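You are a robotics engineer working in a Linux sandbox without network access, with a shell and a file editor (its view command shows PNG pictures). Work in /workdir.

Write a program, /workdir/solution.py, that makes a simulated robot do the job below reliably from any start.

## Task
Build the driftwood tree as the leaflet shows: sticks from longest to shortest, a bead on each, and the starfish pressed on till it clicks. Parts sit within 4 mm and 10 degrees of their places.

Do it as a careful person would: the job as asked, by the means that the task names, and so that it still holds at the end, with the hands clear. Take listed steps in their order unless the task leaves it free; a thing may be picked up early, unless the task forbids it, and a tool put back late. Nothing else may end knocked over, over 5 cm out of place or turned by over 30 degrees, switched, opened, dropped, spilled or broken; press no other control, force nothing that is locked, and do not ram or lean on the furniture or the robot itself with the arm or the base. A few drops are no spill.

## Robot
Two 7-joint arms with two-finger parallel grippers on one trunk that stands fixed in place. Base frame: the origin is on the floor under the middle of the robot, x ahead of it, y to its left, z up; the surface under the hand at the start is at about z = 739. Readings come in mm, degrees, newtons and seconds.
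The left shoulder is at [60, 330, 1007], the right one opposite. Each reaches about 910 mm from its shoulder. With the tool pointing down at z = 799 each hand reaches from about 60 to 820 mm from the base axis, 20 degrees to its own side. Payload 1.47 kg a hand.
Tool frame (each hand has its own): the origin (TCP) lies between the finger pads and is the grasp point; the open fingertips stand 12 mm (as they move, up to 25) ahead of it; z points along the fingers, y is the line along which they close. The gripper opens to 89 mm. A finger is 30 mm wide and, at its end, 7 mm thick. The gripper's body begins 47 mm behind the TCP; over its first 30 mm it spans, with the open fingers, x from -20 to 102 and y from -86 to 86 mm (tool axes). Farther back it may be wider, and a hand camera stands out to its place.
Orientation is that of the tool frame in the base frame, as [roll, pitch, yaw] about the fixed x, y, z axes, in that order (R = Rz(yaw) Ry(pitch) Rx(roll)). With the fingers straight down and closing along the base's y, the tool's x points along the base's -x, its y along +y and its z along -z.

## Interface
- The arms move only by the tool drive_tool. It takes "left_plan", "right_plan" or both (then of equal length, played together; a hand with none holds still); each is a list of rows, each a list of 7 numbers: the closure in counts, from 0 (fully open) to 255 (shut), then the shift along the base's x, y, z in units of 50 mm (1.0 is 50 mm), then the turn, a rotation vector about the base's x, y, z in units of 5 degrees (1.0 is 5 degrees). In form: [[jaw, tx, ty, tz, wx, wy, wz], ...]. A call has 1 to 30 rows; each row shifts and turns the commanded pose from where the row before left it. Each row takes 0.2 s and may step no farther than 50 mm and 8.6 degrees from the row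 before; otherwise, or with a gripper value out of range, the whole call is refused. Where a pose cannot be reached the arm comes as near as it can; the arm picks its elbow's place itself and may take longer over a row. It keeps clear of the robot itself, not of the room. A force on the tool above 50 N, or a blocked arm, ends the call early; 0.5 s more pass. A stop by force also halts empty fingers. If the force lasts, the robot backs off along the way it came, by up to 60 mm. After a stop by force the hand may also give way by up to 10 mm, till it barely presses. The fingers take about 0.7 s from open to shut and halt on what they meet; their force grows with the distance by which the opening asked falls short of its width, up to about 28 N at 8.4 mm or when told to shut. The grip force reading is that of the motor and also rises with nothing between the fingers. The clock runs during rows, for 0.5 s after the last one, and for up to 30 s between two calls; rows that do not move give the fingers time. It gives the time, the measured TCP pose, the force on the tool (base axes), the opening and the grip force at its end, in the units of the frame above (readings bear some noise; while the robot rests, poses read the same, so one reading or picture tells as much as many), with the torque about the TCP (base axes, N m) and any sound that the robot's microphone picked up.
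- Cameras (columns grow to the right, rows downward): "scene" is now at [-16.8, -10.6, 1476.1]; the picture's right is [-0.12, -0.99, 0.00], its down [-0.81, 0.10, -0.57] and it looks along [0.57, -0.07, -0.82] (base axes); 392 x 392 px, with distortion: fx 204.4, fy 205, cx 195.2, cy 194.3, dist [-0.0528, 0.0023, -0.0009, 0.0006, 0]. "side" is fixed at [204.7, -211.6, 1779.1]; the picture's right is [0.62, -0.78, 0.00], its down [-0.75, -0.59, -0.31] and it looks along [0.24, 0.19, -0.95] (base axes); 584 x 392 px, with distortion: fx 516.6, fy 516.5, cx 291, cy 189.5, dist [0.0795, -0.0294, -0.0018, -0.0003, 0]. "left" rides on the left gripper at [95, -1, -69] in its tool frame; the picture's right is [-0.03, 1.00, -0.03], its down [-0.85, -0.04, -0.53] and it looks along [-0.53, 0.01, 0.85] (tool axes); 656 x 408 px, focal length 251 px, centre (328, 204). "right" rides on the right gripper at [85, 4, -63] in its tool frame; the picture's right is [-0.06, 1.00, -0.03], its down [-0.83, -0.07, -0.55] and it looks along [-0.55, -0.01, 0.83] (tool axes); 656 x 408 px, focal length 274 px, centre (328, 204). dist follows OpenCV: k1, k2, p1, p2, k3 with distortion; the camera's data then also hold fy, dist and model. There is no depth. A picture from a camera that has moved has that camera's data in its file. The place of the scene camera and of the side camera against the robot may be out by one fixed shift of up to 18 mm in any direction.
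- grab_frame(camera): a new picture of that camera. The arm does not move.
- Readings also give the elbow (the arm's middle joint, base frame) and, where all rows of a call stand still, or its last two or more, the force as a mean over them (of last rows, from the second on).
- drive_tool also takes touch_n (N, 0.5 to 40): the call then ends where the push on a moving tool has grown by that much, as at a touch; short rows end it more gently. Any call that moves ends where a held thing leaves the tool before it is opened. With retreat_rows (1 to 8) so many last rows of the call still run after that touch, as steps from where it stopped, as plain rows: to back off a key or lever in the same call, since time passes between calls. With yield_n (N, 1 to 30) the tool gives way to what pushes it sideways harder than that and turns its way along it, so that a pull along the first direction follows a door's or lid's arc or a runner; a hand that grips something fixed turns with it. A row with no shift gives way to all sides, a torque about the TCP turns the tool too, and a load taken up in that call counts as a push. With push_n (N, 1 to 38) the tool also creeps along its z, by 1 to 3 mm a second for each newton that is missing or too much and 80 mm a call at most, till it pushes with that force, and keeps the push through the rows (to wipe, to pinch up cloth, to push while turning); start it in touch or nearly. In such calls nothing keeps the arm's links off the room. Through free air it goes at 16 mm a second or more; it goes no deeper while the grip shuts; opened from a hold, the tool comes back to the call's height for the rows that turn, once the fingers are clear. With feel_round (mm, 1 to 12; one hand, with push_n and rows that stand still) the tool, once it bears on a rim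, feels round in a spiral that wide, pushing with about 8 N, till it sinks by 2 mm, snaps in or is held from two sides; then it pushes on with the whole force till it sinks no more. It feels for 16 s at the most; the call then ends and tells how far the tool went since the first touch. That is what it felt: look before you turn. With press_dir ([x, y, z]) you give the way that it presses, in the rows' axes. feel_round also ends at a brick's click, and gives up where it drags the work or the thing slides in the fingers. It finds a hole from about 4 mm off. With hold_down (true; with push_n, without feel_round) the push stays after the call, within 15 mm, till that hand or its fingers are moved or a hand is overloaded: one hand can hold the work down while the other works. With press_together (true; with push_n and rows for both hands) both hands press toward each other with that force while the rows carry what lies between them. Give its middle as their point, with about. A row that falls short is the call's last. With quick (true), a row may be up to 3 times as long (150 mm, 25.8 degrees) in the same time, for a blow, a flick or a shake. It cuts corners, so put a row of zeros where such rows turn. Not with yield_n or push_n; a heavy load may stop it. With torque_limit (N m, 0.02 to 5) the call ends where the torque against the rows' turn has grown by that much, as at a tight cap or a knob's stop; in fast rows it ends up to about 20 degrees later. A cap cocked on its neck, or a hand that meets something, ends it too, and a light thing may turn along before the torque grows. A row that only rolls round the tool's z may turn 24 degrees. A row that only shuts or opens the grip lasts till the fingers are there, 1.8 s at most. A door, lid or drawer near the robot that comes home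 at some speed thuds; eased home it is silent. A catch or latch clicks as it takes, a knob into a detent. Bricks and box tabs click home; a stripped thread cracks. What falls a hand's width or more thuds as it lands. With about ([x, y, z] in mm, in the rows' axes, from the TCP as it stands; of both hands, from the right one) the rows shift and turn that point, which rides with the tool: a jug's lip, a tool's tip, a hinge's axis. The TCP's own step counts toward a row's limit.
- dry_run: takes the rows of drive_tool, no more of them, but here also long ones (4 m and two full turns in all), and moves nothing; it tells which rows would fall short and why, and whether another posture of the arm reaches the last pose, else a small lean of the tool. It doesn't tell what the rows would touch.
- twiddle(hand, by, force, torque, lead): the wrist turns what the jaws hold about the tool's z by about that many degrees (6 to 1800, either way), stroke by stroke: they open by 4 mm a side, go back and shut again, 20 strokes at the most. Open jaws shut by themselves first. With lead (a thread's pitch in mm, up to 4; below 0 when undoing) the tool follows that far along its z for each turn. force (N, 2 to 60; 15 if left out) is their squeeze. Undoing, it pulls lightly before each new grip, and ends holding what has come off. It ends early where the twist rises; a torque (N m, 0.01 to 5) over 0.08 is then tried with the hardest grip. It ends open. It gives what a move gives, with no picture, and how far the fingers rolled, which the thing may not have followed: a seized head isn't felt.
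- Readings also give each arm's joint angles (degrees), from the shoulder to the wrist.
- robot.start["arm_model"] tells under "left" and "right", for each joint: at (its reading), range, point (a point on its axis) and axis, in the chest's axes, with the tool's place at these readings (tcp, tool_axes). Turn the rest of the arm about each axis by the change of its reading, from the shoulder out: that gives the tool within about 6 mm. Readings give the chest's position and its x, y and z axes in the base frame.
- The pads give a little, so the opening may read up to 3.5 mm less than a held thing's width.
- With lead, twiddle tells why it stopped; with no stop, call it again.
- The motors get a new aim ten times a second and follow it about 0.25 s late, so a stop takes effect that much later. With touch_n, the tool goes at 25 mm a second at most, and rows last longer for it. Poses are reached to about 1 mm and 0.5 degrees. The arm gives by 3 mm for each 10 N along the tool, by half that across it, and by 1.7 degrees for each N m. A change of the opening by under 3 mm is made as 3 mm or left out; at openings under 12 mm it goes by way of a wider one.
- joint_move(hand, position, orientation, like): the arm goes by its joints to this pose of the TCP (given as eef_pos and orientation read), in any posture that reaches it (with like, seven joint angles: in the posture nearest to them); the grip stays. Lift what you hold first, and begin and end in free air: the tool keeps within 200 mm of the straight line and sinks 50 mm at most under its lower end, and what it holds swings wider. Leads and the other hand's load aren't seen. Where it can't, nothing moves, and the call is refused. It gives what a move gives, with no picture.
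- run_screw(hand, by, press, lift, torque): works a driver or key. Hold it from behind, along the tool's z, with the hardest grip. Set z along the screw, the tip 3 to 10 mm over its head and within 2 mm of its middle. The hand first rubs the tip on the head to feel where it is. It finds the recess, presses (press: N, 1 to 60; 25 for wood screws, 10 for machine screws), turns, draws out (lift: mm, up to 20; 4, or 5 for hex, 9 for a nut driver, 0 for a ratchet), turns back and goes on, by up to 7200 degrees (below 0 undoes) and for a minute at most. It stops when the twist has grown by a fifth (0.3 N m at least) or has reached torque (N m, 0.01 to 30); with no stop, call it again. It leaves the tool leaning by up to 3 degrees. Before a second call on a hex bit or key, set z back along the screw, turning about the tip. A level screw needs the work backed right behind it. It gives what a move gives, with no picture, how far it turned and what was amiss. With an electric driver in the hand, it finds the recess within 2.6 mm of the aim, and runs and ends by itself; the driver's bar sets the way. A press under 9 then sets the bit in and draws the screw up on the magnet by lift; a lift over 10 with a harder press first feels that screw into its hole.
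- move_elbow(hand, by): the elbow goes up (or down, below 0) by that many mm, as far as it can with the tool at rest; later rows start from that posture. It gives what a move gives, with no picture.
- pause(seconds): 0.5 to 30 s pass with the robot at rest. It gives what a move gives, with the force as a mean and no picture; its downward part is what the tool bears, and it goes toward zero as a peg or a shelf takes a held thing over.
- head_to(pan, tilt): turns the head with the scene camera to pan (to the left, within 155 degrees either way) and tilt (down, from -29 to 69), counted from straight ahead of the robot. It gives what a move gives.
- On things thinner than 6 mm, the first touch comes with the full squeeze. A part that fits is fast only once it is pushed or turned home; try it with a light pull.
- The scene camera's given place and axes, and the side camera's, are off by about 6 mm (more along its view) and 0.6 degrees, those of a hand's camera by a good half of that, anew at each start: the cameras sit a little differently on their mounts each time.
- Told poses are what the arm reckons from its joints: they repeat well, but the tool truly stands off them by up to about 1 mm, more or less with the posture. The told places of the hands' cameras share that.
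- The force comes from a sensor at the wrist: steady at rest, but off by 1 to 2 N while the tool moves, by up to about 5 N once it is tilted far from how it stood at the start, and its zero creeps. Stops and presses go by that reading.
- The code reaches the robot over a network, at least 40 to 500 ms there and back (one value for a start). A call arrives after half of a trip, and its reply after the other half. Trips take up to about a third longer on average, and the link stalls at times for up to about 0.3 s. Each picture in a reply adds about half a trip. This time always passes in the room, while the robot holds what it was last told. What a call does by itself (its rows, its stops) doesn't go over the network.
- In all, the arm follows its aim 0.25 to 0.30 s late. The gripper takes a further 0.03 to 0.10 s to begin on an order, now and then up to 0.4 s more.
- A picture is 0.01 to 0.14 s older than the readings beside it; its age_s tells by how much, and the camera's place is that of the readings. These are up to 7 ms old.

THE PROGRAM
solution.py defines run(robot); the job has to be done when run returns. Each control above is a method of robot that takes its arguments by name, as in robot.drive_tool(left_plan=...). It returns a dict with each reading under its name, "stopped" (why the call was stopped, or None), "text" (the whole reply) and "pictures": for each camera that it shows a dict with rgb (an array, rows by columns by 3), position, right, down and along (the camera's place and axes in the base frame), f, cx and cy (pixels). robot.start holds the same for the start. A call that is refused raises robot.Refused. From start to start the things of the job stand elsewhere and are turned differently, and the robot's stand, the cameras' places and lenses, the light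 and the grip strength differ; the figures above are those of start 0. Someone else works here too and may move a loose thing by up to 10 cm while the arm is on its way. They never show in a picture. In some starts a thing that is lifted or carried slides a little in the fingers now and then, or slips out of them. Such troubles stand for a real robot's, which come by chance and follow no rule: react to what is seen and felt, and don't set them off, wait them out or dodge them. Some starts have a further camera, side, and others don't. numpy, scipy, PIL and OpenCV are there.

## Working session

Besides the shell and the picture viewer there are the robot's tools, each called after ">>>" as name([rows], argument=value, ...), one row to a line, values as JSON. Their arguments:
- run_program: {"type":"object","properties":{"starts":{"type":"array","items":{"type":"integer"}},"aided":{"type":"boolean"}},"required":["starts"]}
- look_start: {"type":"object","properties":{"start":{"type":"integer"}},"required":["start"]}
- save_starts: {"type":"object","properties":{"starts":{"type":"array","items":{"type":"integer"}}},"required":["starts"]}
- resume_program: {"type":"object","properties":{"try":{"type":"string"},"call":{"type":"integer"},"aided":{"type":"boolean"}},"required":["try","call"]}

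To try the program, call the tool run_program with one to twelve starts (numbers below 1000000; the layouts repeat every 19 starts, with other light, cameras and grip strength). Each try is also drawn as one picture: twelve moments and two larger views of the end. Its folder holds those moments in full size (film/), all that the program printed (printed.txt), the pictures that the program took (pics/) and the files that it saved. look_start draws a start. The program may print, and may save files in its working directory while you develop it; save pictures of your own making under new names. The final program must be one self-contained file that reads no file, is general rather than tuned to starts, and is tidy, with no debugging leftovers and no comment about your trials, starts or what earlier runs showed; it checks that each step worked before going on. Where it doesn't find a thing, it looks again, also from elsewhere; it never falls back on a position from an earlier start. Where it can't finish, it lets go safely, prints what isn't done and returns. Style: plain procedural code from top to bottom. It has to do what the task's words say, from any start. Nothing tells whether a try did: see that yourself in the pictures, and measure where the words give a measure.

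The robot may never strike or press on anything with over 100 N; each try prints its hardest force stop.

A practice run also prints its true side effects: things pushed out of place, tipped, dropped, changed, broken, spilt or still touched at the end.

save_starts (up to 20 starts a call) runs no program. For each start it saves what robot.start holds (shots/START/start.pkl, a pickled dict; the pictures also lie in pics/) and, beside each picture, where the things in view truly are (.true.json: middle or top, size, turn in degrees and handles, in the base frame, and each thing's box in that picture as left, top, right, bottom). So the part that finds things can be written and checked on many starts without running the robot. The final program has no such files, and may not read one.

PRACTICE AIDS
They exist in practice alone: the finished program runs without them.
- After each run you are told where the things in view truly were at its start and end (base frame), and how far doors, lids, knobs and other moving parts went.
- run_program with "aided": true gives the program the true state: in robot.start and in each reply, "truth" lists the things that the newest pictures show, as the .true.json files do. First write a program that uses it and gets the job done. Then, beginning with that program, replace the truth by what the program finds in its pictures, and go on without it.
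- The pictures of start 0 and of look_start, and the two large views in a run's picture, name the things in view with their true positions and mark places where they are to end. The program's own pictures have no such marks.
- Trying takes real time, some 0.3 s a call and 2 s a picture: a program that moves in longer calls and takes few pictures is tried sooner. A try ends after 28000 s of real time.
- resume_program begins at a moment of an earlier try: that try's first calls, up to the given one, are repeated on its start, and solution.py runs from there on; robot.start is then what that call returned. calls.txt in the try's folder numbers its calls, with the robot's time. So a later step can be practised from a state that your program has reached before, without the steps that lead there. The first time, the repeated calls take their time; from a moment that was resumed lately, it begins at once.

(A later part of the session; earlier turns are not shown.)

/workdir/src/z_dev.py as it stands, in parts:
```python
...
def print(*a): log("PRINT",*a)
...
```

>>> run_program(starts=[143,144,145,146,147,148,149,150,151,152,153,160])

```text
start 143: the program ran to its end; ended at 943 s after 603 calls; force stops 0; side effects: none; picture: runs/060_start143/film.png
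truly, at the start (base frame, mm): stone tree base middle [517.0, -43.0, 873.0], turned -106.0 degrees; driftwood stick middle [339.0, 198.0, 745.0], turned -88.0 degrees; sea glass bead middle [455.0, -170.0, 742.0], turned -180.0 degrees; driftwood stick middle [622.0, -185.0, 745.0], turned -91.0 degrees; sea glass bead middle [394.0, -172.0, 742.0], turned -21.0 degrees; driftwood stick middle [477.0, 195.0, 745.0], turned 84.0 degrees; sea glass bead middle [355.0, -214.0, 742.0], turned -127.0 degrees; driftwood stick middle [583.0, 252.0, 745.0], turned 86.0 degrees; sea glass bead middle [465.0, -228.0, 742.0], turned -37.0 degrees; driftwood stick middle [308.0, -54.0, 745.0], turned 130.0 degrees; sea glass bead middle [611.0, 7.0, 742.0], turned 77.0 degrees; driftwood stick middle [411.0, -34.0, 745.0], turned -87.0 degrees; sea glass bead middle [333.0, -256.0, 742.0], turned 170.0 degrees; driftwood stick middle [391.0, 153.0, 745.0], turned 80.0 degrees; sea glass bead middle [424.0, -137.0, 742.0], turned 37.0 degrees; starfish topper middle [511.0, -245.0, 790.0], turned 171.0 degrees
truly, at the end (base frame, mm): stone tree base middle [517.0, -43.0, 873.0], turned -106.0 degrees; driftwood stick middle [517.0, -44.0, 787.0], turned -107.0 degrees; sea glass bead middle [517.0, -43.0, 986.0], turned 180.0 degrees; driftwood stick middle [517.0, -43.0, 817.0], turned -83.0 degrees; sea glass bead middle [517.0, -43.0, 833.0], turned 1.0 degrees; driftwood stick middle [516.0, -43.0, 848.0], turned -125.0 degrees; sea glass bead middle [517.0, -43.0, 863.0], turned -113.0 degrees; driftwood stick middle [517.0, -43.0, 878.0], turned 88.0 degrees; sea glass bead middle [517.0, -43.0, 894.0], turned -50.0 degrees; driftwood stick middle [517.0, -43.0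, 909.0], turned 52.0 degrees; sea glass bead middle [517.0, -44.0, 924.0], turned 121.0 degrees; driftwood stick middle [517.0, -43.0, 940.0], turned -91.0 degrees; sea glass bead middle [517.0, -44.0, 955.0], turned -179.0 degrees; driftwood stick middle [517.0, -44.0, 970.0], turned 73.0 degrees; sea glass bead middle [516.0, -43.0, 802.0], turned 42.0 degrees; starfish topper middle [517.0, -43.0, 1033.0], turned -106.0 degrees
The tree is built.

start 144: the program ran to its end; ended at 1158 s after 648 calls; force stops 0; side effects: none; picture: runs/060_start144/film.png
truly, at the start (base frame, mm): stone tree base middle [620.0, 84.0, 879.0], turned -69.0 degrees; driftwood stick middle [721.0, 305.0, 753.0], turned 85.0 degrees; sea glass bead middle [449.0, -133.0, 750.0], turned 108.0 degrees; driftwood stick middle [442.0, 217.0, 753.0], turned -90.0 degrees; sea glass bead middle [392.0, -106.0, 750.0], turned -147.0 degrees; driftwood stick middle [612.0, 302.0, 753.0], turned 99.0 degrees; sea glass bead middle [459.0, -204.0, 750.0], turned 7.0 degrees; driftwood stick middle [655.0, -164.0, 753.0], turned 107.0 degrees; sea glass bead middle [705.0, 11.0, 750.0], turned 59.0 degrees; driftwood stick middle [520.0, 235.0, 753.0], turned -90.0 degrees; sea glass bead middle [503.0, 111.0, 750.0], turned -86.0 degrees; driftwood stick middle [464.0, 20.0, 753.0], turned -88.0 degrees; sea glass bead middle [498.0, -190.0, 750.0], turned 58.0 degrees; driftwood stick middle [529.0, -76.0, 753.0], turned 4.0 degrees; sea glass bead middle [400.0, -5.0, 750.0], turned 102.0 degrees; starfish topper middle [594.0, -189.0, 798.0], turned 64.0 degrees
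truly, at the end (base frame, mm): stone tree base middle [620.0, 84.0, 879.0], turned -68.0 degrees; driftwood stick middle [621.0, 85.0, 794.0], turned -68.0 degrees; sea glass bead middle [621.0, 84.0, 810.0], turned 121.0 degrees; driftwood stick middle [620.0, 85.0, 825.0], turned -45.0 degrees; sea glass bead middle [621.0, 85.0, 840.0], turned -120.0 degrees; driftwood stick middle [621.0, 84.0, 855.0], turned 93.0 degrees; sea glass bead middle [621.0, 85.0, 870.0], turned -19.0 degrees; driftwood stick middle [620.0, 85.0, 885.0], turned -54.0 degrees; sea glass bead middle [620.0, 85.0, 900.0], turned 37.0 degrees; driftwood stick middle [620.0, 85.0, 915.0], turned -90.0 degrees; sea glass bead middle [620.0, 85.0, 930.0], turned -83.0 degrees; driftwood stick middle [620.0, 84.0, 945.0], turned -53.0 degrees; sea glass bead middle [620.0, 85.0, 960.0], turned 62.0 degrees; driftwood stick middle [620.0, 85.0, 976.0], turned -68.0 degrees; sea glass bead middle [620.0, 85.0, 991.0], turned 117.0 degrees; starfish topper middle [620.0, 84.0, 1038.0], turned -68.0 degrees
The tree is built.

start 145: the program ran to its end; ended at 948 s after 626 calls; force stops 0; side effects: none; picture: runs/060_start145/film.png
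truly, at the start (base frame, mm): stone tree base middle [524.0, -56.0, 862.0], turned -115.0 degrees; driftwood stick middle [559.0, 148.0, 741.0], turned -104.0 degrees; sea glass bead middle [606.0, -149.0, 739.0], turned 140.0 degrees; driftwood stick middle [419.0, 186.0, 741.0], turned 36.0 degrees; sea glass bead middle [391.0, 55.0, 739.0], turned 141.0 degrees; driftwood stick middle [666.0, 90.0, 741.0], turned 64.0 degrees; sea glass bead middle [489.0, 111.0, 739.0], turned -141.0 degrees; driftwood stick middle [613.0, -225.0, 741.0], turned -147.0 degrees; sea glass bead middle [333.0, -158.0, 739.0], turned 49.0 degrees; driftwood stick middle [402.0, -287.0, 741.0], turned -168.0 degrees; sea glass bead middle [355.0, -46.0, 739.0], turned -71.0 degrees; driftwood stick middle [796.0, 214.0, 741.0], turned 24.0 degrees; sea glass bead middle [649.0, -81.0, 739.0], turned 13.0 degrees; driftwood stick middle [383.0, 7.0, 741.0], turned -168.0 degrees; sea glass bead middle [416.0, -101.0, 739.0], turned 101.0 degrees; starfish topper middle [463.0, -188.0, 784.0], turned 38.0 degrees
truly, at the end (base frame, mm): stone tree base middle [524.0, -56.0, 862.0], turned -115.0 degrees; driftwood stick middle [525.0, -55.0, 781.0], turned -116.0 degrees; sea glass bead middle [524.0, -55.0, 969.0], turned 77.0 degrees; driftwood stick middle [524.0, -56.0, 810.0], turned -92.0 degrees; sea glass bead middle [523.0, -56.0, 911.0], turned 96.0 degrees; driftwood stick middle [524.0, -56.0, 839.0], turned -134.0 degrees; sea glass bead middle [524.0, -56.0, 853.0], turned -147.0 degrees; driftwood stick middle [524.0, -56.0, 868.0], turned -102.0 degrees; sea glass bead middle [524.0, -55.0, 882.0], turned 82.0 degrees; driftwood stick middle [524.0, -55.0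, 896.0], turned -138.0 degrees; sea glass bead middle [524.0, -56.0, 824.0], turned -9.0 degrees; driftwood stick middle [524.0, -55.0, 925.0], turned -100.0 degrees; sea glass bead middle [523.0, -56.0, 940.0], turned -30.0 degrees; driftwood stick middle [524.0, -56.0, 954.0], turned -116.0 degrees; sea glass bead middle [524.0, -56.0, 796.0], turned 98.0 degrees; starfish topper middle [524.0, -56.0, 1014.0], turned 64.0 degrees
The tree is built.

start 146: the program ran to its end; ended at 958 s after 590 calls; force stops 0; side effects: none; picture: runs/060_start146/film.png
truly, at the start (base frame, mm): stone tree base middle [532.0, -32.0, 862.0], turned -80.0 degrees; driftwood stick middle [331.0, 162.0, 739.0], turned -103.0 degrees; sea glass bead middle [655.0, -127.0, 737.0], turned 19.0 degrees; driftwood stick middle [660.0, 142.0, 739.0], turned 86.0 degrees; sea glass bead middle [351.0, 6.0, 737.0], turned 152.0 degrees; driftwood stick middle [511.0, 191.0, 739.0], turned -89.0 degrees; sea glass bead middle [392.0, -80.0, 737.0], turned 148.0 degrees; driftwood stick middle [401.0, 114.0, 739.0], turned 79.0 degrees; sea glass bead middle [413.0, -135.0, 737.0], turned -52.0 degrees; driftwood stick middle [628.0, -243.0, 739.0], turned 71.0 degrees; sea glass bead middle [303.0, -163.0, 737.0], turned -42.0 degrees; driftwood stick middle [590.0, 165.0, 739.0], turned 76.0 degrees; sea glass bead middle [430.0, -254.0, 737.0], turned -162.0 degrees; driftwood stick middle [521.0, -183.0, 739.0], turned 178.0 degrees; sea glass bead middle [458.0, -301.0, 737.0], turned 129.0 degrees; starfish topper middle [514.0, -312.0, 783.0], turned -155.0 degrees
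truly, at the end (base frame, mm): stone tree base middle [532.0, -32.0, 862.0], turned -80.0 degrees; driftwood stick middle [533.0, -33.0, 780.0], turned -80.0 degrees; sea glass bead middle [533.0, -32.0, 971.0], turned -13.0 degrees; driftwood stick middle [532.0, -32.0, 809.0], turned 124.0 degrees; sea glass bead middle [532.0, -32.0, 912.0], turned 115.0 degrees; driftwood stick middle [532.0, -32.0, 838.0], turned 81.0 degrees; sea glass bead middle [532.0, -32.0, 941.0], turned 144.0 degrees; driftwood stick middle [533.0, -33.0, 868.0], turned 115.0 degrees; sea glass bead middle [532.0, -32.0, 794.0], turned -40.0 degrees; driftwood stick middle [532.0, -32.0, 897.0], turned 80.0 degrees; sea glass bead middle [532.0, -32.0, 824.0], turned 4.0 degrees; driftwood stick middle [532.0, -33.0, 926.0], turned 116.0 degrees; sea glass bead middle [532.0, -32.0, 853.0], turned -121.0 degrees; driftwood stick middle [532.0, -32.0, 956.0], turned 101.0 degrees; sea glass bead middle [533.0, -32.0, 882.0], turned 156.0 degrees; starfish topper middle [532.0, -32.0, 1016.0], turned -79.0 degrees
The tree is built.

start 147: the program ran to its end; ended at 972 s after 601 calls; force stops 0; side effects: none; picture: runs/060_start147/film.png
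truly, at the start (base frame, mm): stone tree base middle [404.0, 60.0, 866.0], turned 111.0 degrees; driftwood stick middle [342.0, 236.0, 752.0], turned -100.0 degrees; sea glass bead middle [414.0, -182.0, 750.0], turned -90.0 degrees; driftwood stick middle [507.0, 266.0, 752.0], turned -72.0 degrees; sea glass bead middle [515.0, -213.0, 750.0], turned -179.0 degrees; driftwood stick middle [720.0, 328.0, 752.0], turned 10.0 degrees; sea glass bead middle [443.0, -225.0, 750.0], turned 136.0 degrees; driftwood stick middle [625.0, -160.0, 752.0], turned -92.0 degrees; sea glass bead middle [424.0, -36.0, 750.0], turned 127.0 degrees; driftwood stick middle [590.0, 118.0, 752.0], turned -45.0 degrees; sea glass bead middle [316.0, -44.0, 750.0], turned -20.0 degrees; driftwood stick middle [402.0, 199.0, 752.0], turned 108.0 degrees; sea glass bead middle [574.0, -10.0, 750.0], turned -127.0 degrees; driftwood stick middle [581.0, 301.0, 752.0], turned 18.0 degrees; sea glass bead middle [343.0, -170.0, 750.0], turned 15.0 degrees; starfish topper middle [450.0, -100.0, 793.0], turned 159.0 degrees
truly, at the end (base frame, mm): stone tree base middle [404.0, 60.0, 866.0], turned 111.0 degrees; driftwood stick middle [404.0, 61.0, 790.0], turned -70.0 degrees; sea glass bead middle [404.0, 61.0, 885.0], turned -120.0 degrees; driftwood stick middle [404.0, 61.0, 817.0], turned -45.0 degrees; sea glass bead middle [404.0, 61.0, 831.0], turned -165.0 degrees; driftwood stick middle [404.0, 61.0, 844.0], turned -87.0 degrees; sea glass bead middle [404.0, 61.0, 858.0], turned 94.0 degrees; driftwood stick middle [404.0, 60.0, 871.0], turned -55.0 degrees; sea glass bead middle [404.0, 60.0, 967.0], turned 35.0 degrees; driftwood stick middle [404.0, 60.0, 898.0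], turned -91.0 degrees; sea glass bead middle [404.0, 60.0, 912.0], turned -16.0 degrees; driftwood stick middle [404.0, 60.0, 926.0], turned 127.0 degrees; sea glass bead middle [404.0, 60.0, 939.0], turned -157.0 degrees; driftwood stick middle [404.0, 60.0, 953.0], turned -68.0 degrees; sea glass bead middle [404.0, 61.0, 804.0], turned 2.0 degrees; starfish topper middle [404.0, 60.0, 1009.0], turned 110.0 degrees
The tree is built.

start 148: the program ran to its end; ended at 1424 s after 896 calls; force stops 0; side effects: none; picture: runs/060_start148/film.png
truly, at the start (base frame, mm): stone tree base middle [424.0, -20.0, 877.0], turned 17.0 degrees; driftwood stick middle [348.0, 213.0, 756.0], turned 81.0 degrees; sea glass bead middle [420.0, -164.0, 754.0], turned 160.0 degrees; driftwood stick middle [473.0, 231.0, 756.0], turned 101.0 degrees; sea glass bead middle [286.0, -34.0, 754.0], turned 157.0 degrees; driftwood stick middle [470.0, -228.0, 756.0], turned 3.0 degrees; sea glass bead middle [550.0, -9.0, 754.0], turned -21.0 degrees; driftwood stick middle [556.0, 226.0, 756.0], turned -66.0 degrees; sea glass bead middle [364.0, -253.0, 754.0], turned 143.0 degrees; driftwood stick middle [254.0, 114.0, 756.0], turned -103.0 degrees; sea glass bead middle [371.0, -312.0, 754.0], turned -98.0 degrees; driftwood stick middle [556.0, -118.0, 756.0], turned -26.0 degrees; sea glass bead middle [381.0, -156.0, 754.0], turned 53.0 degrees; driftwood stick middle [287.0, -175.0, 756.0], turned 119.0 degrees; sea glass bead middle [338.0, -98.0, 754.0], turned -6.0 degrees; starfish topper middle [644.0, -283.0, 799.0], turned -98.0 degrees
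truly, at the end (base frame, mm): stone tree base middle [424.0, -20.0, 877.0], turned 17.0 degrees; driftwood stick middle [423.0, -20.0, 796.0], turned 18.0 degrees; sea glass bead middle [423.0, -20.0, 810.0], turned 101.0 degrees; driftwood stick middle [424.0, -20.0, 825.0], turned -137.0 degrees; sea glass bead middle [423.0, -20.0, 926.0], turned 136.0 degrees; driftwood stick middle [423.0, -21.0, 854.0], turned -1.0 degrees; sea glass bead middle [424.0, -21.0, 868.0], turned -36.0 degrees; driftwood stick middle [424.0, -21.0, 883.0], turned 32.0 degrees; sea glass bead middle [424.0, -20.0, 897.0], turned 125.0 degrees; driftwood stick middle [424.0, -20.0, 911.0], turned 176.0 degrees; sea glass bead middle [424.0, -20.0, 839.0], turned -104.0 degrees; driftwood stick middle [423.0, -20.0, 940.0], turned 33.0 degrees; sea glass bead middle [424.0, -20.0, 955.0], turned 114.0 degrees; driftwood stick middle [424.0, -20.0, 969.0], turned -162.0 degrees; sea glass bead middle [424.0, -21.0, 984.0], turned -126.0 degrees; starfish topper middle [424.0, -20.0, 1029.0], turned -163.0 degrees
Setback: the fingers are empty.
Setback: no hand can get at the next stick.
Setback: no hand can get at the next stick.
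Setback: no hand can get at the next stick.
Setback: no hand can get at the next stick.
Setback: no hand can get at the next stick.
Setback: no hand can get at the next stick.
Setback: no hand can get at the next stick.
The tree is built.

start 149: the program ran to its end; ended at 1166 s after 594 calls; force stops 0; side effects: none; picture: runs/060_start149/film.png
truly, at the start (base frame, mm): stone tree base middle [513.0, -99.0, 861.0], turned 69.0 degrees; driftwood stick middle [495.0, 114.0, 747.0], turned -111.0 degrees; sea glass bead middle [385.0, -73.0, 745.0], turned 71.0 degrees; driftwood stick middle [560.0, -290.0, 747.0], turned -90.0 degrees; sea glass bead middle [333.0, -115.0, 745.0], turned -98.0 degrees; driftwood stick middle [613.0, 102.0, 747.0], turned -86.0 degrees; sea glass bead middle [616.0, -127.0, 745.0], turned -137.0 degrees; driftwood stick middle [447.0, 115.0, 747.0], turned 69.0 degrees; sea glass bead middle [296.0, -36.0, 745.0], turned 124.0 degrees; driftwood stick middle [349.0, 62.0, 747.0], turned 86.0 degrees; sea glass bead middle [583.0, -420.0, 745.0], turned 85.0 degrees; driftwood stick middle [564.0, 80.0, 747.0], turned -72.0 degrees; sea glass bead middle [344.0, -382.0, 745.0], turned 5.0 degrees; driftwood stick middle [306.0, -244.0, 747.0], turned -59.0 degrees; sea glass bead middle [380.0, -272.0, 745.0], turned 164.0 degrees; starfish topper middle [496.0, -306.0, 787.0], turned -102.0 degrees
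truly, at the end (base frame, mm): stone tree base middle [513.0, -99.0, 861.0], turned 69.0 degrees; driftwood stick middle [513.0, -100.0, 784.0], turned -110.0 degrees; sea glass bead middle [513.0, -99.0, 879.0], turned 77.0 degrees; driftwood stick middle [513.0, -99.0, 811.0], turned -86.0 degrees; sea glass bead middle [513.0, -99.0, 825.0], turned -69.0 degrees; driftwood stick middle [513.0, -99.0, 838.0], turned 51.0 degrees; sea glass bead middle [513.0, -100.0, 933.0], turned 169.0 degrees; driftwood stick middle [513.0, -99.0, 865.0], turned -97.0 degrees; sea glass bead middle [514.0, -99.0, 960.0], turned 170.0 degrees; driftwood stick middle [514.0, -99.0, 892.0], turned 48.0 degrees; sea glass bead middle [513.0, -99.0, 906.0], turned 116.0 degrees; driftwood stick middle [514.0, -99.0, 920.0], turned -95.0 degrees; sea glass bead middle [513.0, -99.0, 852.0], turned 44.0 degrees; driftwood stick middle [514.0, -100.0, 947.0], turned -110.0 degrees; sea glass bead middle [513.0, -99.0, 798.0], turned -180.0 degrees; starfish topper middle [513.0, -99.0, 1003.0], turned -111.0 degrees
The tree is built.

start 150: the program ran to its end; ended at 972 s after 637 calls; force stops 0; side effects: none; picture: runs/060_start150/film.png
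truly, at the start (base frame, mm): stone tree base middle [502.0, 77.0, 880.0], turned -106.0 degrees; driftwood stick middle [512.0, 313.0, 755.0], turned -61.0 degrees; sea glass bead middle [456.0, -49.0, 752.0], turned 63.0 degrees; driftwood stick middle [608.0, 218.0, 755.0], turned 102.0 degrees; sea glass bead middle [546.0, -133.0, 752.0], turned 41.0 degrees; driftwood stick middle [653.0, -132.0, 755.0], turned -87.0 degrees; sea glass bead middle [609.0, 95.0, 752.0], turned -88.0 degrees; driftwood stick middle [369.0, 292.0, 755.0], turned 92.0 degrees; sea glass bead middle [308.0, 1.0, 752.0], turned 90.0 degrees; driftwood stick middle [418.0, 255.0, 755.0], turned -83.0 degrees; sea glass bead middle [317.0, 89.0, 752.0], turned 10.0 degrees; driftwood stick middle [378.0, 130.0, 755.0], turned -43.0 degrees; sea glass bead middle [304.0, 157.0, 752.0], turned -117.0 degrees; driftwood stick middle [583.0, -43.0, 755.0], turned 83.0 degrees; sea glass bead middle [330.0, -125.0, 752.0], turned -149.0 degrees; starfish topper middle [482.0, -110.0, 799.0], turned 105.0 degrees
truly, at the end (base frame, mm): stone tree base middle [502.0, 77.0, 880.0], turned -106.0 degrees; driftwood stick middle [501.0, 77.0, 796.0], turned -107.0 degrees; sea glass bead middle [502.0, 76.0, 989.0], turned 81.0 degrees; driftwood stick middle [501.0, 76.0, 826.0], turned 96.0 degrees; sea glass bead middle [501.0, 77.0, 930.0], turned 0.0 degrees; driftwood stick middle [501.0, 77.0, 855.0], turned -126.0 degrees; sea glass bead middle [501.0, 76.0, 960.0], turned -75.0 degrees; driftwood stick middle [501.0, 77.0, 885.0], turned 86.0 degrees; sea glass bead middle [501.0, 77.0, 900.0], turned 33.0 degrees; driftwood stick middle [501.0, 76.0, 915.0], turned 51.0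 degrees; sea glass bead middle [502.0, 76.0, 840.0], turned -37.0 degrees; driftwood stick middle [501.0, 77.0, 945.0], turned -92.0 degrees; sea glass bead middle [502.0, 76.0, 870.0], turned -143.0 degrees; driftwood stick middle [502.0, 77.0, 974.0], turned 73.0 degrees; sea glass bead middle [501.0, 76.0, 811.0], turned -117.0 degrees; starfish topper middle [502.0, 77.0, 1036.0], turned 72.0 degrees
Setback: the arm fell short of a pose.
Setback: the fingers are empty.
The tree is built.

start 151: the program ran to its end; ended at 821 s after 546 calls; force stops 0; side effects: none; picture: runs/060_start151/film.png
truly, at the start (base frame, mm): stone tree base middle [523.0, 59.0, 870.0], turned -69.0 degrees; driftwood stick middle [414.0, 206.0, 746.0], turned 91.0 degrees; sea glass bead middle [326.0, 307.0, 744.0], turned 73.0 degrees; driftwood stick middle [517.0, 258.0, 746.0], turned 98.0 degrees; sea glass bead middle [404.0, -15.0, 744.0], turned -43.0 degrees; driftwood stick middle [457.0, -133.0, 746.0], turned 4.0 degrees; sea glass bead middle [384.0, 63.0, 744.0], turned 71.0 degrees; driftwood stick middle [629.0, 265.0, 746.0], turned -87.0 degrees; sea glass bead middle [609.0, 70.0, 744.0], turned 136.0 degrees; driftwood stick middle [579.0, 237.0, 746.0], turned 82.0 degrees; sea glass bead middle [344.0, -141.0, 744.0], turned 26.0 degrees; driftwood stick middle [456.0, 333.0, 746.0], turned -75.0 degrees; sea glass bead middle [479.0, 211.0, 744.0], turned -90.0 degrees; driftwood stick middle [713.0, -218.0, 746.0], turned -11.0 degrees; sea glass bead middle [334.0, 7.0, 744.0], turned 54.0 degrees; starfish topper middle [553.0, -181.0, 790.0], turned 34.0 degrees
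truly, at the end (base frame, mm): stone tree base middle [522.0, 60.0, 870.0], turned -69.0 degrees; driftwood stick middle [522.0, 60.0, 787.0], turned 112.0 degrees; sea glass bead middle [522.0, 59.0, 802.0], turned 45.0 degrees; driftwood stick middle [521.0, 60.0, 817.0], turned 136.0 degrees; sea glass bead middle [522.0, 60.0, 831.0], turned -16.0 degrees; driftwood stick middle [521.0, 60.0, 846.0], turned -86.0 degrees; sea glass bead middle [522.0, 60.0, 861.0], turned 34.0 degrees; driftwood stick middle [522.0, 60.0, 876.0], turned -53.0 degrees; sea glass bead middle [522.0, 60.0, 890.0], turned 163.0 degrees; driftwood stick middle [522.0, 60.0, 905.0], turned 91.0 degrees; sea glass bead middle [522.0, 60.0, 920.0], turned 58.0 degrees; driftwood stick middle [522.0, 60.0, 935.0], turned -51.0 degrees; sea glass bead middle [522.0, 60.0, 949.0], turned -75.0 degrees; driftwood stick middle [522.0, 59.0, 964.0], turned 113.0 degrees; sea glass bead middle [522.0, 59.0, 979.0], turned 30.0 degrees; starfish topper middle [522.0, 60.0, 1025.0], turned 112.0 degrees
The tree is built.

start 152: the program ran to its end; ended at 1099 s after 606 calls; force stops 0; side effects: none; picture: runs/060_start152/film.png
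truly, at the start (base frame, mm): stone tree base middle [559.0, -106.0, 862.0], turned -113.0 degrees; driftwood stick middle [625.0, 208.0, 747.0], turned -4.0 degrees; sea glass bead middle [446.0, -260.0, 745.0], turned -138.0 degrees; driftwood stick middle [437.0, 72.0, 747.0], turned -103.0 degrees; sea glass bead middle [578.0, -377.0, 745.0], turned -44.0 degrees; driftwood stick middle [528.0, 74.0, 747.0], turned -124.0 degrees; sea glass bead middle [377.0, -373.0, 745.0], turned -166.0 degrees; driftwood stick middle [622.0, -266.0, 747.0], turned -116.0 degrees; sea glass bead middle [455.0, -89.0, 745.0], turned 159.0 degrees; driftwood stick middle [364.0, 75.0, 747.0], turned -90.0 degrees; sea glass bead middle [665.0, -50.0, 745.0], turned -161.0 degrees; driftwood stick middle [470.0, -198.0, 747.0], turned 171.0 degrees; sea glass bead middle [656.0, -87.0, 745.0], turned 90.0 degrees; driftwood stick middle [660.0, 120.0, 747.0], turned 4.0 degrees; sea glass bead middle [671.0, -361.0, 745.0], turned 53.0 degrees; starfish topper middle [452.0, -313.0, 788.0], turned 10.0 degrees
truly, at the end (base frame, mm): stone tree base middle [559.0, -105.0, 862.0], turned -112.0 degrees; driftwood stick middle [559.0, -106.0, 785.0], turned 68.0 degrees; sea glass bead middle [558.0, -106.0, 799.0], turned -124.0 degrees; driftwood stick middle [559.0, -106.0, 812.0], turned -89.0 degrees; sea glass bead middle [558.0, -105.0, 908.0], turned -90.0 degrees; driftwood stick middle [558.0, -105.0, 840.0], turned -131.0 degrees; sea glass bead middle [558.0, -105.0, 936.0], turned -168.0 degrees; driftwood stick middle [559.0, -105.0, 867.0], turned -99.0 degrees; sea glass bead middle [559.0, -105.0, 964.0], turned 164.0 degrees; driftwood stick middle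 [559.0, -105.0, 895.0], turned -134.0 degrees; sea glass bead middle [559.0, -105.0, 826.0], turned -179.0 degrees; driftwood stick middle [559.0, -105.0, 922.0], turned 84.0 degrees; sea glass bead middle [558.0, -105.0, 853.0], turned 136.0 degrees; driftwood stick middle [559.0, -105.0, 950.0], turned 68.0 degrees; sea glass bead middle [559.0, -105.0, 881.0], turned 82.0 degrees; starfish topper middle [559.0, -105.0, 1006.0], turned 67.0 degrees
The tree is built.

start 153: the program ran to its end; ended at 981 s after 598 calls; force stops 0; side effects: none; picture: runs/060_start153/film.png
truly, at the start (base frame, mm): stone tree base middle [490.0, 5.0, 860.0], turned 171.0 degrees; driftwood stick middle [583.0, 96.0, 744.0], turned 91.0 degrees; sea glass bead middle [394.0, -186.0, 742.0], turned -64.0 degrees; driftwood stick middle [453.0, 190.0, 744.0], turned -99.0 degrees; sea glass bead middle [347.0, -233.0, 742.0], turned 112.0 degrees; driftwood stick middle [333.0, 277.0, 744.0], turned 141.0 degrees; sea glass bead middle [357.0, -83.0, 742.0], turned -158.0 degrees; driftwood stick middle [596.0, -168.0, 744.0], turned -83.0 degrees; sea glass bead middle [609.0, -26.0, 742.0], turned 66.0 degrees; driftwood stick middle [298.0, 99.0, 744.0], turned 172.0 degrees; sea glass bead middle [447.0, -206.0, 742.0], turned -95.0 degrees; driftwood stick middle [545.0, 264.0, 744.0], turned -173.0 degrees; sea glass bead middle [297.0, -153.0, 742.0], turned -25.0 degrees; driftwood stick middle [435.0, -112.0, 744.0], turned 5.0 degrees; sea glass bead middle [378.0, -154.0, 742.0], turned 66.0 degrees; starfish topper middle [538.0, -243.0, 785.0], turned -56.0 degrees
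truly, at the end (base frame, mm): stone tree base middle [490.0, 5.0, 860.0], turned 171.0 degrees; driftwood stick middle [489.0, 5.0, 782.0], turned 173.0 degrees; sea glass bead middle [489.0, 5.0, 796.0], turned -30.0 degrees; driftwood stick middle [489.0, 5.0, 810.0], turned 17.0 degrees; sea glass bead middle [489.0, 5.0, 907.0], turned 145.0 degrees; driftwood stick middle [490.0, 4.0, 838.0], turned 154.0 degrees; sea glass bead middle [489.0, 5.0, 934.0], turned -161.0 degrees; driftwood stick middle [489.0, 5.0, 865.0], turned 6.0 degrees; sea glass bead middle [490.0, 5.0, 879.0], turned 85.0 degrees; driftwood stick middle [490.0, 5.0, 893.0], turned 151.0 degrees; sea glass bead middle [490.0, 4.0, 824.0], turned -74.0 degrees; driftwood stick middle [489.0, 5.0, 920.0], turned -172.0 degrees; sea glass bead middle [490.0, 4.0, 851.0], turned 17.0 degrees; driftwood stick middle [490.0, 5.0, 948.0], turned -8.0 degrees; sea glass bead middle [489.0, 5.0, 962.0], turned 100.0 degrees; starfish topper middle [490.0, 5.0, 1005.0], turned 172.0 degrees
The tree is built.

start 160: the program ran to its end; ended at 953 s after 582 calls; force stops 0; side effects: none; picture: runs/060_start160/film.png
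truly, at the start (base frame, mm): stone tree base middle [462.0, 175.0, 858.0], turned -160.0 degrees; driftwood stick middle [326.0, 272.0, 739.0], turned -87.0 degrees; sea glass bead middle [364.0, 102.0, 737.0], turned -124.0 degrees; driftwood stick middle [267.0, 273.0, 739.0], turned 89.0 degrees; sea glass bead middle [734.0, -63.0, 737.0], turned -32.0 degrees; driftwood stick middle [570.0, -22.0, 739.0], turned -100.0 degrees; sea glass bead middle [346.0, -96.0, 737.0], turned -133.0 degrees; driftwood stick middle [550.0, 428.0, 739.0], turned -78.0 degrees; sea glass bead middle [610.0, 173.0, 737.0], turned 67.0 degrees; driftwood stick middle [393.0, 346.0, 739.0], turned -93.0 degrees; sea glass bead middle [395.0, 26.0, 737.0], turned -65.0 degrees; driftwood stick middle [465.0, 13.0, 739.0], turned -130.0 degrees; sea glass bead middle [389.0, -92.0, 737.0], turned 173.0 degrees; driftwood stick middle [587.0, 238.0, 739.0], turned -97.0 degrees; sea glass bead middle [323.0, -41.0, 737.0], turned -131.0 degrees; starfish topper middle [500.0, -91.0, 781.0], turned 31.0 degrees
truly, at the end (base frame, mm): stone tree base middle [461.0, 175.0, 858.0], turned -160.0 degrees; driftwood stick middle [461.0, 175.0, 778.0], turned 19.0 degrees; sea glass bead middle [461.0, 175.0, 792.0], turned -135.0 degrees; driftwood stick middle [461.0, 175.0, 806.0], turned 44.0 degrees; sea glass bead middle [461.0, 175.0, 821.0], turned -35.0 degrees; driftwood stick middle [461.0, 175.0, 835.0], turned -179.0 degrees; sea glass bead middle [462.0, 175.0, 933.0], turned -59.0 degrees; driftwood stick middle [461.0, 175.0, 863.0], turned -146.0 degrees; sea glass bead middle [462.0, 175.0, 962.0], turned 37.0 degrees; driftwood stick middle [462.0, 175.0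, 891.0], turned -2.0 degrees; sea glass bead middle [461.0, 175.0, 905.0], turned -65.0 degrees; driftwood stick middle [462.0, 175.0, 919.0], turned -145.0 degrees; sea glass bead middle [461.0, 175.0, 849.0], turned -134.0 degrees; driftwood stick middle [462.0, 175.0, 948.0], turned 20.0 degrees; sea glass bead middle [461.0, 176.0, 877.0], turned -39.0 degrees; starfish topper middle [461.0, 175.0, 1006.0], turned 20.0 degrees
The tree is built.
```

```bash
cd /workdir && python - <<'E'
import re
L=open('runs/060_start148/calls.txt').read().split('\n')
s=''.join({'drive_tool':'d','joint_move':'J','pause':'.','grab_frame':'G','dry_run':'?'}.get(l.split()[-1],'x') for l in L if l)
for k in range(0,len(s),100): print(k,L[k].split()[1],s[k:k+100])
E
ls runs/060_start148/pics/*.png | sed 's/.*\///; s/.png//' | sort -n | tr '\n' ' '
```

```text
0 1.3 ddJJ.GJ.GJ.GJ.GJJ.GJ.GJ.GJ.GJ.GJ.GJ?d.G.d.ddddddddddddJd.GJ?d.G.d.ddddddddddddJd.GJ?d.G.d.dddddddd.G
100 176.6 d.Gd.d.dddddddJJ?d.G.d.ddddddd.Gd.Gd.d.dddddJ?d.G.d.ddddddddddddJd.GJJ?d.G.d.ddddddd.Gd.Gd.d.ddddddJ
200 361.2 J?d.G.d.dddddddd.Gd.Gd.d.ddddddddJ?d.G.d.ddddddd.Gd.Gd.d.ddddddJJ?d.G.d.ddddddd.Gd.Gd.d.dddddJJ?d.G.
300 525.9 d.ddddddd.Gd.Gd.d.dddddddJ?d.G.d.dddddddd.Gd.Gd.d.ddddddJJ?d.G.d.ddddddd.Gd.Gd.d.ddddddJJ?d.G.d.dddd
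400 694.8 ddd.Gd.Gd.d.dd.d.dd.d.dddddJJ?d.G.d.dddddddddddddJd.GJ?d.G.d.dddddddJd.GJ?d.G.d.ddddddddddddJJd.GJ.G
500 861.9 J.GJ.GJ.GJJd.GJ.GJ.GJ.GJ.GJ.GJ.GJ.GJJ.GJ.GJ.GJ.GJ.GJ.GJ.GJ.GJJ.GJ.GJ.GJ.GJ.GJ.GJ.GJ.GJJ.GJ.GJ.GJ.GJ.
600 1004.8 GJ.GJ.GJ.GJJ.GJ.GJ.GJ.GJ.GJ.GJ.GJ.GJJ.GJ.GJ.GJ.GJ.GJ.GJ.GJ.GJJ.GJ.GJ.GJ.GJ?d.G.d.dddddddddddJd.GJ?d.
700 1153.7 G.d.ddddddd.Gd.Gd.d.ddddddJJ?d.G.d.dddddddd.Gd.Gd.d.dddddJ?d.G.d.ddddddd.Gd.Gd.d.ddddddJ?J?J?J??d??d
800 1307.8 ??d?J??d?J??d?J?J?d.G.d.ddddddd.Gd.Gd.d.ddddddJdJ?d.G.d.ddddd.Gd.Gd.d.dddddddddddddddddddJJ
000_left 000_right 000_scene 000_side 007_left 011_left 014_left 018_left 023_right 026_right 030_right 033_right 037_right 041_right 047_right 072_right 078_right 102_right 108_right 123_right 126_right 146_left 160_left 163_left 179_left 200_left 206_right 219_right 223_right 240_left 254_left 257_left 276_left 289_left 292_left 309_right 322_right 325_right 341_left 354_left 357_left 374_left 388_left 391_left 408_right 420_right 423_right 440_left 453_left 456_left 482_right 502_right 508_right 522_right 527_right 548_left 551_left 554_left 558_left 561_left 566_right 569_right 572_right 575_right 578_right 581_right 584_right 587_right 592_left 595_left 598_left 601_left 604_left 607_left 610_left 613_left 617_right 620_right 623_right 626_right 630_right 633_right 636_right 639_right 643_left 646_left 649_left 652_left 655_left 658_left 661_left 664_left 669_right 672_right 675_right 678_right 681_right 684_right 687_right 690_right 694_left 697_left 700_left 703_left 707_left 710_left 713_left 716_left 720_right 723_right 726_right 729_right 734_right 753_right 758_right 770_right 773_right 790_left 803_left 806_left 820_left 833_left 836_left 886_left 898_left 901_left 918_right 928_right 932_right 
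```

```bash
cd /workdir && python - <<'E'
from PIL import Image
im=Image.new('RGB',(1312,1224))
for k,n in enumerate(['502_right','522_right','527_right','548_left','734_right','753_right']):
    im.paste(Image.open(f'runs/060_start148/pics/{n}.png'),(656*(k%2),408*(k//2)))
im.save('/tmp/m148.png')
E
```

```text
(no output)
```

View /tmp/m148.png

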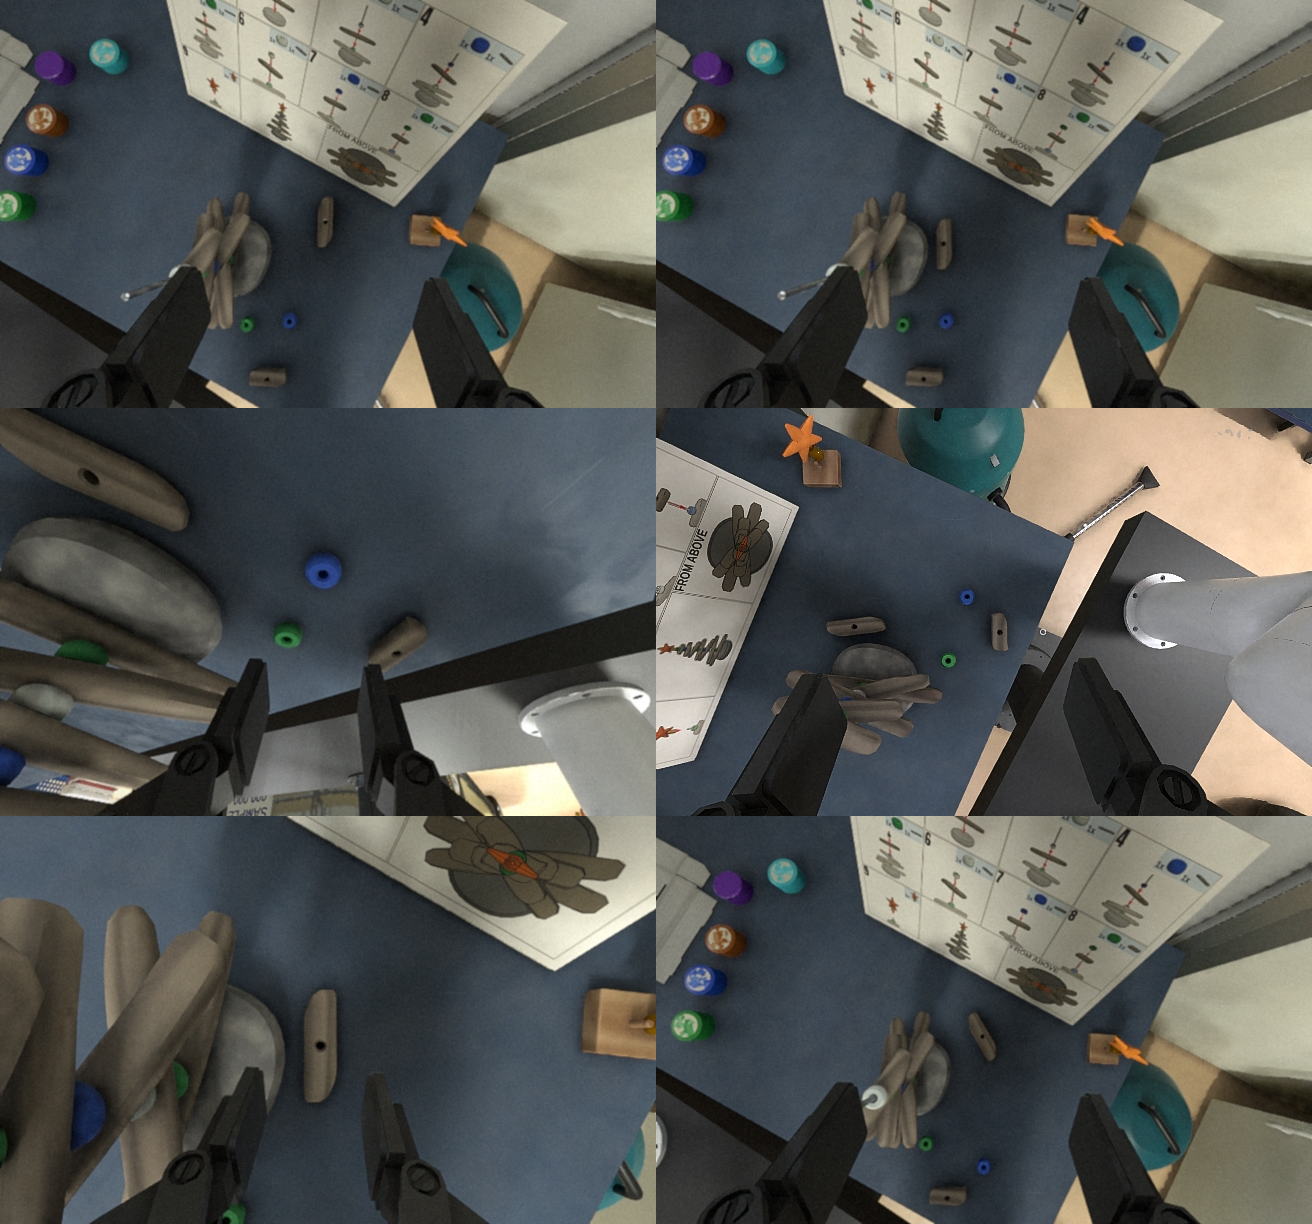

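```bash
cd /workdir && cp -r src src_bak12; cat dev/mkresume.py; cat src/z_dev.py dev/wraps.py; cat dev/sum.sh dev/lr.sh
```

```text
# mkresume.py RUNDIR : appends a tail that takes the surveyed world from that run
import sys,base64,zlib
b=base64.b64encode(zlib.compress(open(f'/workdir/runs/{sys.argv[1]}/world.pkl','rb').read())).decode()
open('/workdir/solution.py','a').write(f'''
import base64,zlib
def _run(robot):
    w=pickle.loads(zlib.decompress(base64.b64decode("{b}")));_S['w']=w;_S['h']='left'
    r=robot.pause(seconds=0.5)
    for a in w.arms.values():
        a.robot=robot;a.heading=0;take_readings(a,r);a.parked=False;a.jaw=0
    _test(w)
''')


# ======== DEV TAIL ========
import pickle, time, traceback, builtins
_LOG=open('log.txt','w');_S={'t':0,'n':0,'truth':{}};_VIEWS=[]
def _f(x):
    if isinstance(x,np.ndarray): return str(np.round(x.astype(float),1).tolist()) if x.size<9 else 'arr'
    if isinstance(x,(float,np.floating)): return str(round(float(x),2))
    if isinstance(x,(list,tuple)): return '('+' '.join(_f(y) for y in x[:16])+')'
    if isinstance(x,Record):
        if hasattr(x,'shoulder'): return x.name
        if hasattr(x,'lens'): return 'view%d'%getattr(x,'n',-1)
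        if hasattr(x,'arms'): return ''
        return '{'+' '.join(k+'='+_f(v) for k,v in vars(x).items() if k not in('view','pixel','slant','hole','breadth','home','laid','width','length'))+'}'
    return str(x)
def log(*a): builtins.print('%d %.0f'%(_S['n'],_S['t']),*[_f(x) for x in a],file=_LOG,flush=True)
def print(*a): log("PRINT",*a)
class _Robot:
    def __init__(s,r): s.r=r;s.start=r.start;s.Refused=r.Refused
    def __getattr__(s,name):
        def call(**k):
            try:r=getattr(s.r,name)(**k)
            except s.Refused as e: log('  REFUSED',name,k.get('position'),k.get('like'),str(e)[:200]);raise
            _S['n']+=1;_S['t']=r.get('time_s',_S['t'])
            extra={a:b for a,b in r.items() if not a.startswith(('left_','right_','chest','head ','truth','pict','text','time','stopped')) and 'joints allow' not in a}
            if name=='dry_run':
                if any('short' in a for a in r): log('  DRY',str(extra)[:230])
            elif name=='grab_frame': _S['truth']=r.get('truth')
            elif name=='pause': h=_S['h'];log('    rest',np.array(r[h+'_eef_pos'])+Rotation.from_euler('xyz',r[h+'_orientation'],degrees=True).as_matrix()@CORNER,r.get('heard') or '')
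            else:
                h=_S['h']=k.get('hand') or ('left' if 'left_plan' in k else 'right')
                R=Rotation.from_euler('xyz',r[h+'_orientation'],degrees=True).as_matrix()
                log('    mv',h[0],np.array(r[h+'_eef_pos'])+R@CORNER,round(bearing(R[:,0])),'F',r[h+'_contact_force'],'w',r[h+'_gripper_width'],[int(a) for a in r[h+'_joint angles']],'el',int(r[h+'_elbow'][2]),(r['stopped'] or '')[:70],extra or '')
            return r
        return call
def _wrap(name,pre=False):
    f=globals()[name]
    def g(*a,**k):
        if pre: log('>'+name,*a)
        t=time.process_time();r=f(*a,**k);t=time.process_time()-t
        if not pre: log(' ',name,'->',r if not(isinstance(r,list) and len(r)>7) else len(r),'cpu %.1f'%t if t>1 else '')
        return r
    globals()[name]=g
for _n in _POST: _wrap(_n)
for _n in _PRE: _wrap(_n,True)
_look=look
def look(arm):
    v=_look(arm);v.n=_S['n'];w=_S.get('w')
    _VIEWS.append(dict(n=v.n,hand=arm.name,tcp=arm.tcp,axes=arm.axes,opening=arm.opening,heading=arm.heading,mount=arm.mount,colour=arm.table_colour,truth=_S['truth'],
        by=traceback.extract_stack()[-2].name,table=w.table,scale=w.scale,built=w.built,stone=getattr(w,'stone',None) and w.stone.xy.copy(),held=w.held and w.held.part.kind))
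    pickle.dump(_VIEWS,open('views.pkl','wb'))
    if _S['truth']: log('   truth',[(t['name'][:9],t['centre'],t['yaw'],t['tilt']) for t in _S['truth'] if apart(t['centre'],arm.corner)<20 or 'base' in t['name']])
    return v
_fs=first_survey
def first_survey(w,a):
    _S['w']=w
    try:_fs(w,a)
    finally:
        log('SURVEY',w.table,w.scale,getattr(w,'stone',0),getattr(w,'leaflet',0),getattr(w,'colours',0),[(a.mount,a.eye,passing_lean(a)) for a in w.arms.values()])
        for p in w.loose: log('   ',p)
        strip=lambda r:Record(**{k:v for k,v in vars(r).items() if k not in('robot','view')})
        pickle.dump(Record(**{**vars(w),'arms':{k:strip(a) for k,a in w.arms.items()},'loose':[strip(p) for p in w.loose],'kit':[strip(p) for p in w.loose]}),open('world.pkl','wb'))
_run=run
def run(robot):
    t=time.time()
    try:
        _run(_Robot(robot))
        if robot.start.get('truth'):
            T=robot.grab_frame(camera='scene')['truth'];b=[x for x in T if 'base' in x['name']][0];w=_S['w']
            o=[];A=[x for x in T if x is not b and x['name'][:3] in('dri','sea','sta')]
            for x in sorted([x for x in A if apart(x['centre'],b['centre'])<8 and 'bead' not in x['name']],key=lambda x:x['centre'][2]):
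                k=7 if 'star' in x['name'] else abs(STICK_LENGTHS-x['size'][0]/w.scale).argmin()
                dz=x['centre'][2]-(b['foot_top_z'][1]+20*w.scale if k==7 else b['foot_top_z'][0]+seat_height(w,2*k)+8*w.scale)
                o.append('%d:%+d/z%+d'%(k,wrap(x['yaw']-b['yaw']-(STICK_TURNS+(0,))[k],180),round(dz))+(' T%d'%x['tilt'] if x['tilt']>2 else '')+(' off%.0f'%apart(x['centre'],b['centre']) if apart(x['centre'],b['centre'])>2.5 else ''))
            log('JUDGE',*o,'loose',[(x['name'][:5],x['centre']) for x in A if apart(x['centre'],b['centre'])>=8])
    except Exception: log(traceback.format_exc());builtins.print("CRASHED: see log.txt")
    finally: log('END real',time.time()-t,'cpu',time.process_time())
_POST='check_from_above is_on_tree spot_rod_tip spot_hole_in_hand aim_at_rod press_home start_on_rod spot_stray spot_star'.split()
_PRE='turn_over put_back square_up add_to_tree lay_aside make_safe lead_down press_from_above tip_over'.split()
#!/bin/bash
# sum.sh RUN : outcome of each start
for d in $(ls -dv /workdir/runs/$1_start*); do echo "== ${d##*start}: asides $(grep -c '>lay_aside' $d/log.txt) dry $(grep -c DRY $d/log.txt) refused $(grep -c REFUSED $d/log.txt)"; grep -e PRINT -e JUDGE -e Traceback -e Error -e "END real" -e "-> False" -e "is_on_tree" $d/log.txt | sed 's/PRINT //' | cut -c1-170 | head -${2:-14}; grep -o -e "^[0-9]* .*leant[^']*" -e "^[0-9]* .*thud" $d/log.txt | sed -E 's/ F .*\{//' | head -4; done
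#!/bin/bash
# lr.sh DIR from to
awk -v a=$2 -v b=$3 '$1>=a && $1<=b' runs/$1/log.txt | sed -E 's/ \([-0-9]+ [-0-9]+ [-0-9]+ [-0-9]+ [-0-9 ]+\) el [0-9]+//; s/stopped in row ([0-9]+) \([a-z]+ hand\): the force on the tool changed.*much?/TOUCH\1/; s/stopped in row ([0-9]+) \([a-z]+ hand\): the force on the tool changed by as mu?/TOUCH\1/; s/  +/ /g; s/,//g' | cut -c1-${4:-200}
```

>>> save_starts(starts=[148,150])

```text
shots/148: start.pkl, pics/000_scene.true.json, pics/000_right.true.json, pics/000_left.true.json, pics/000_side.true.json
shots/150: start.pkl, pics/000_scene.true.json, pics/000_right.true.json, pics/000_left.true.json, pics/000_side.true.json
```

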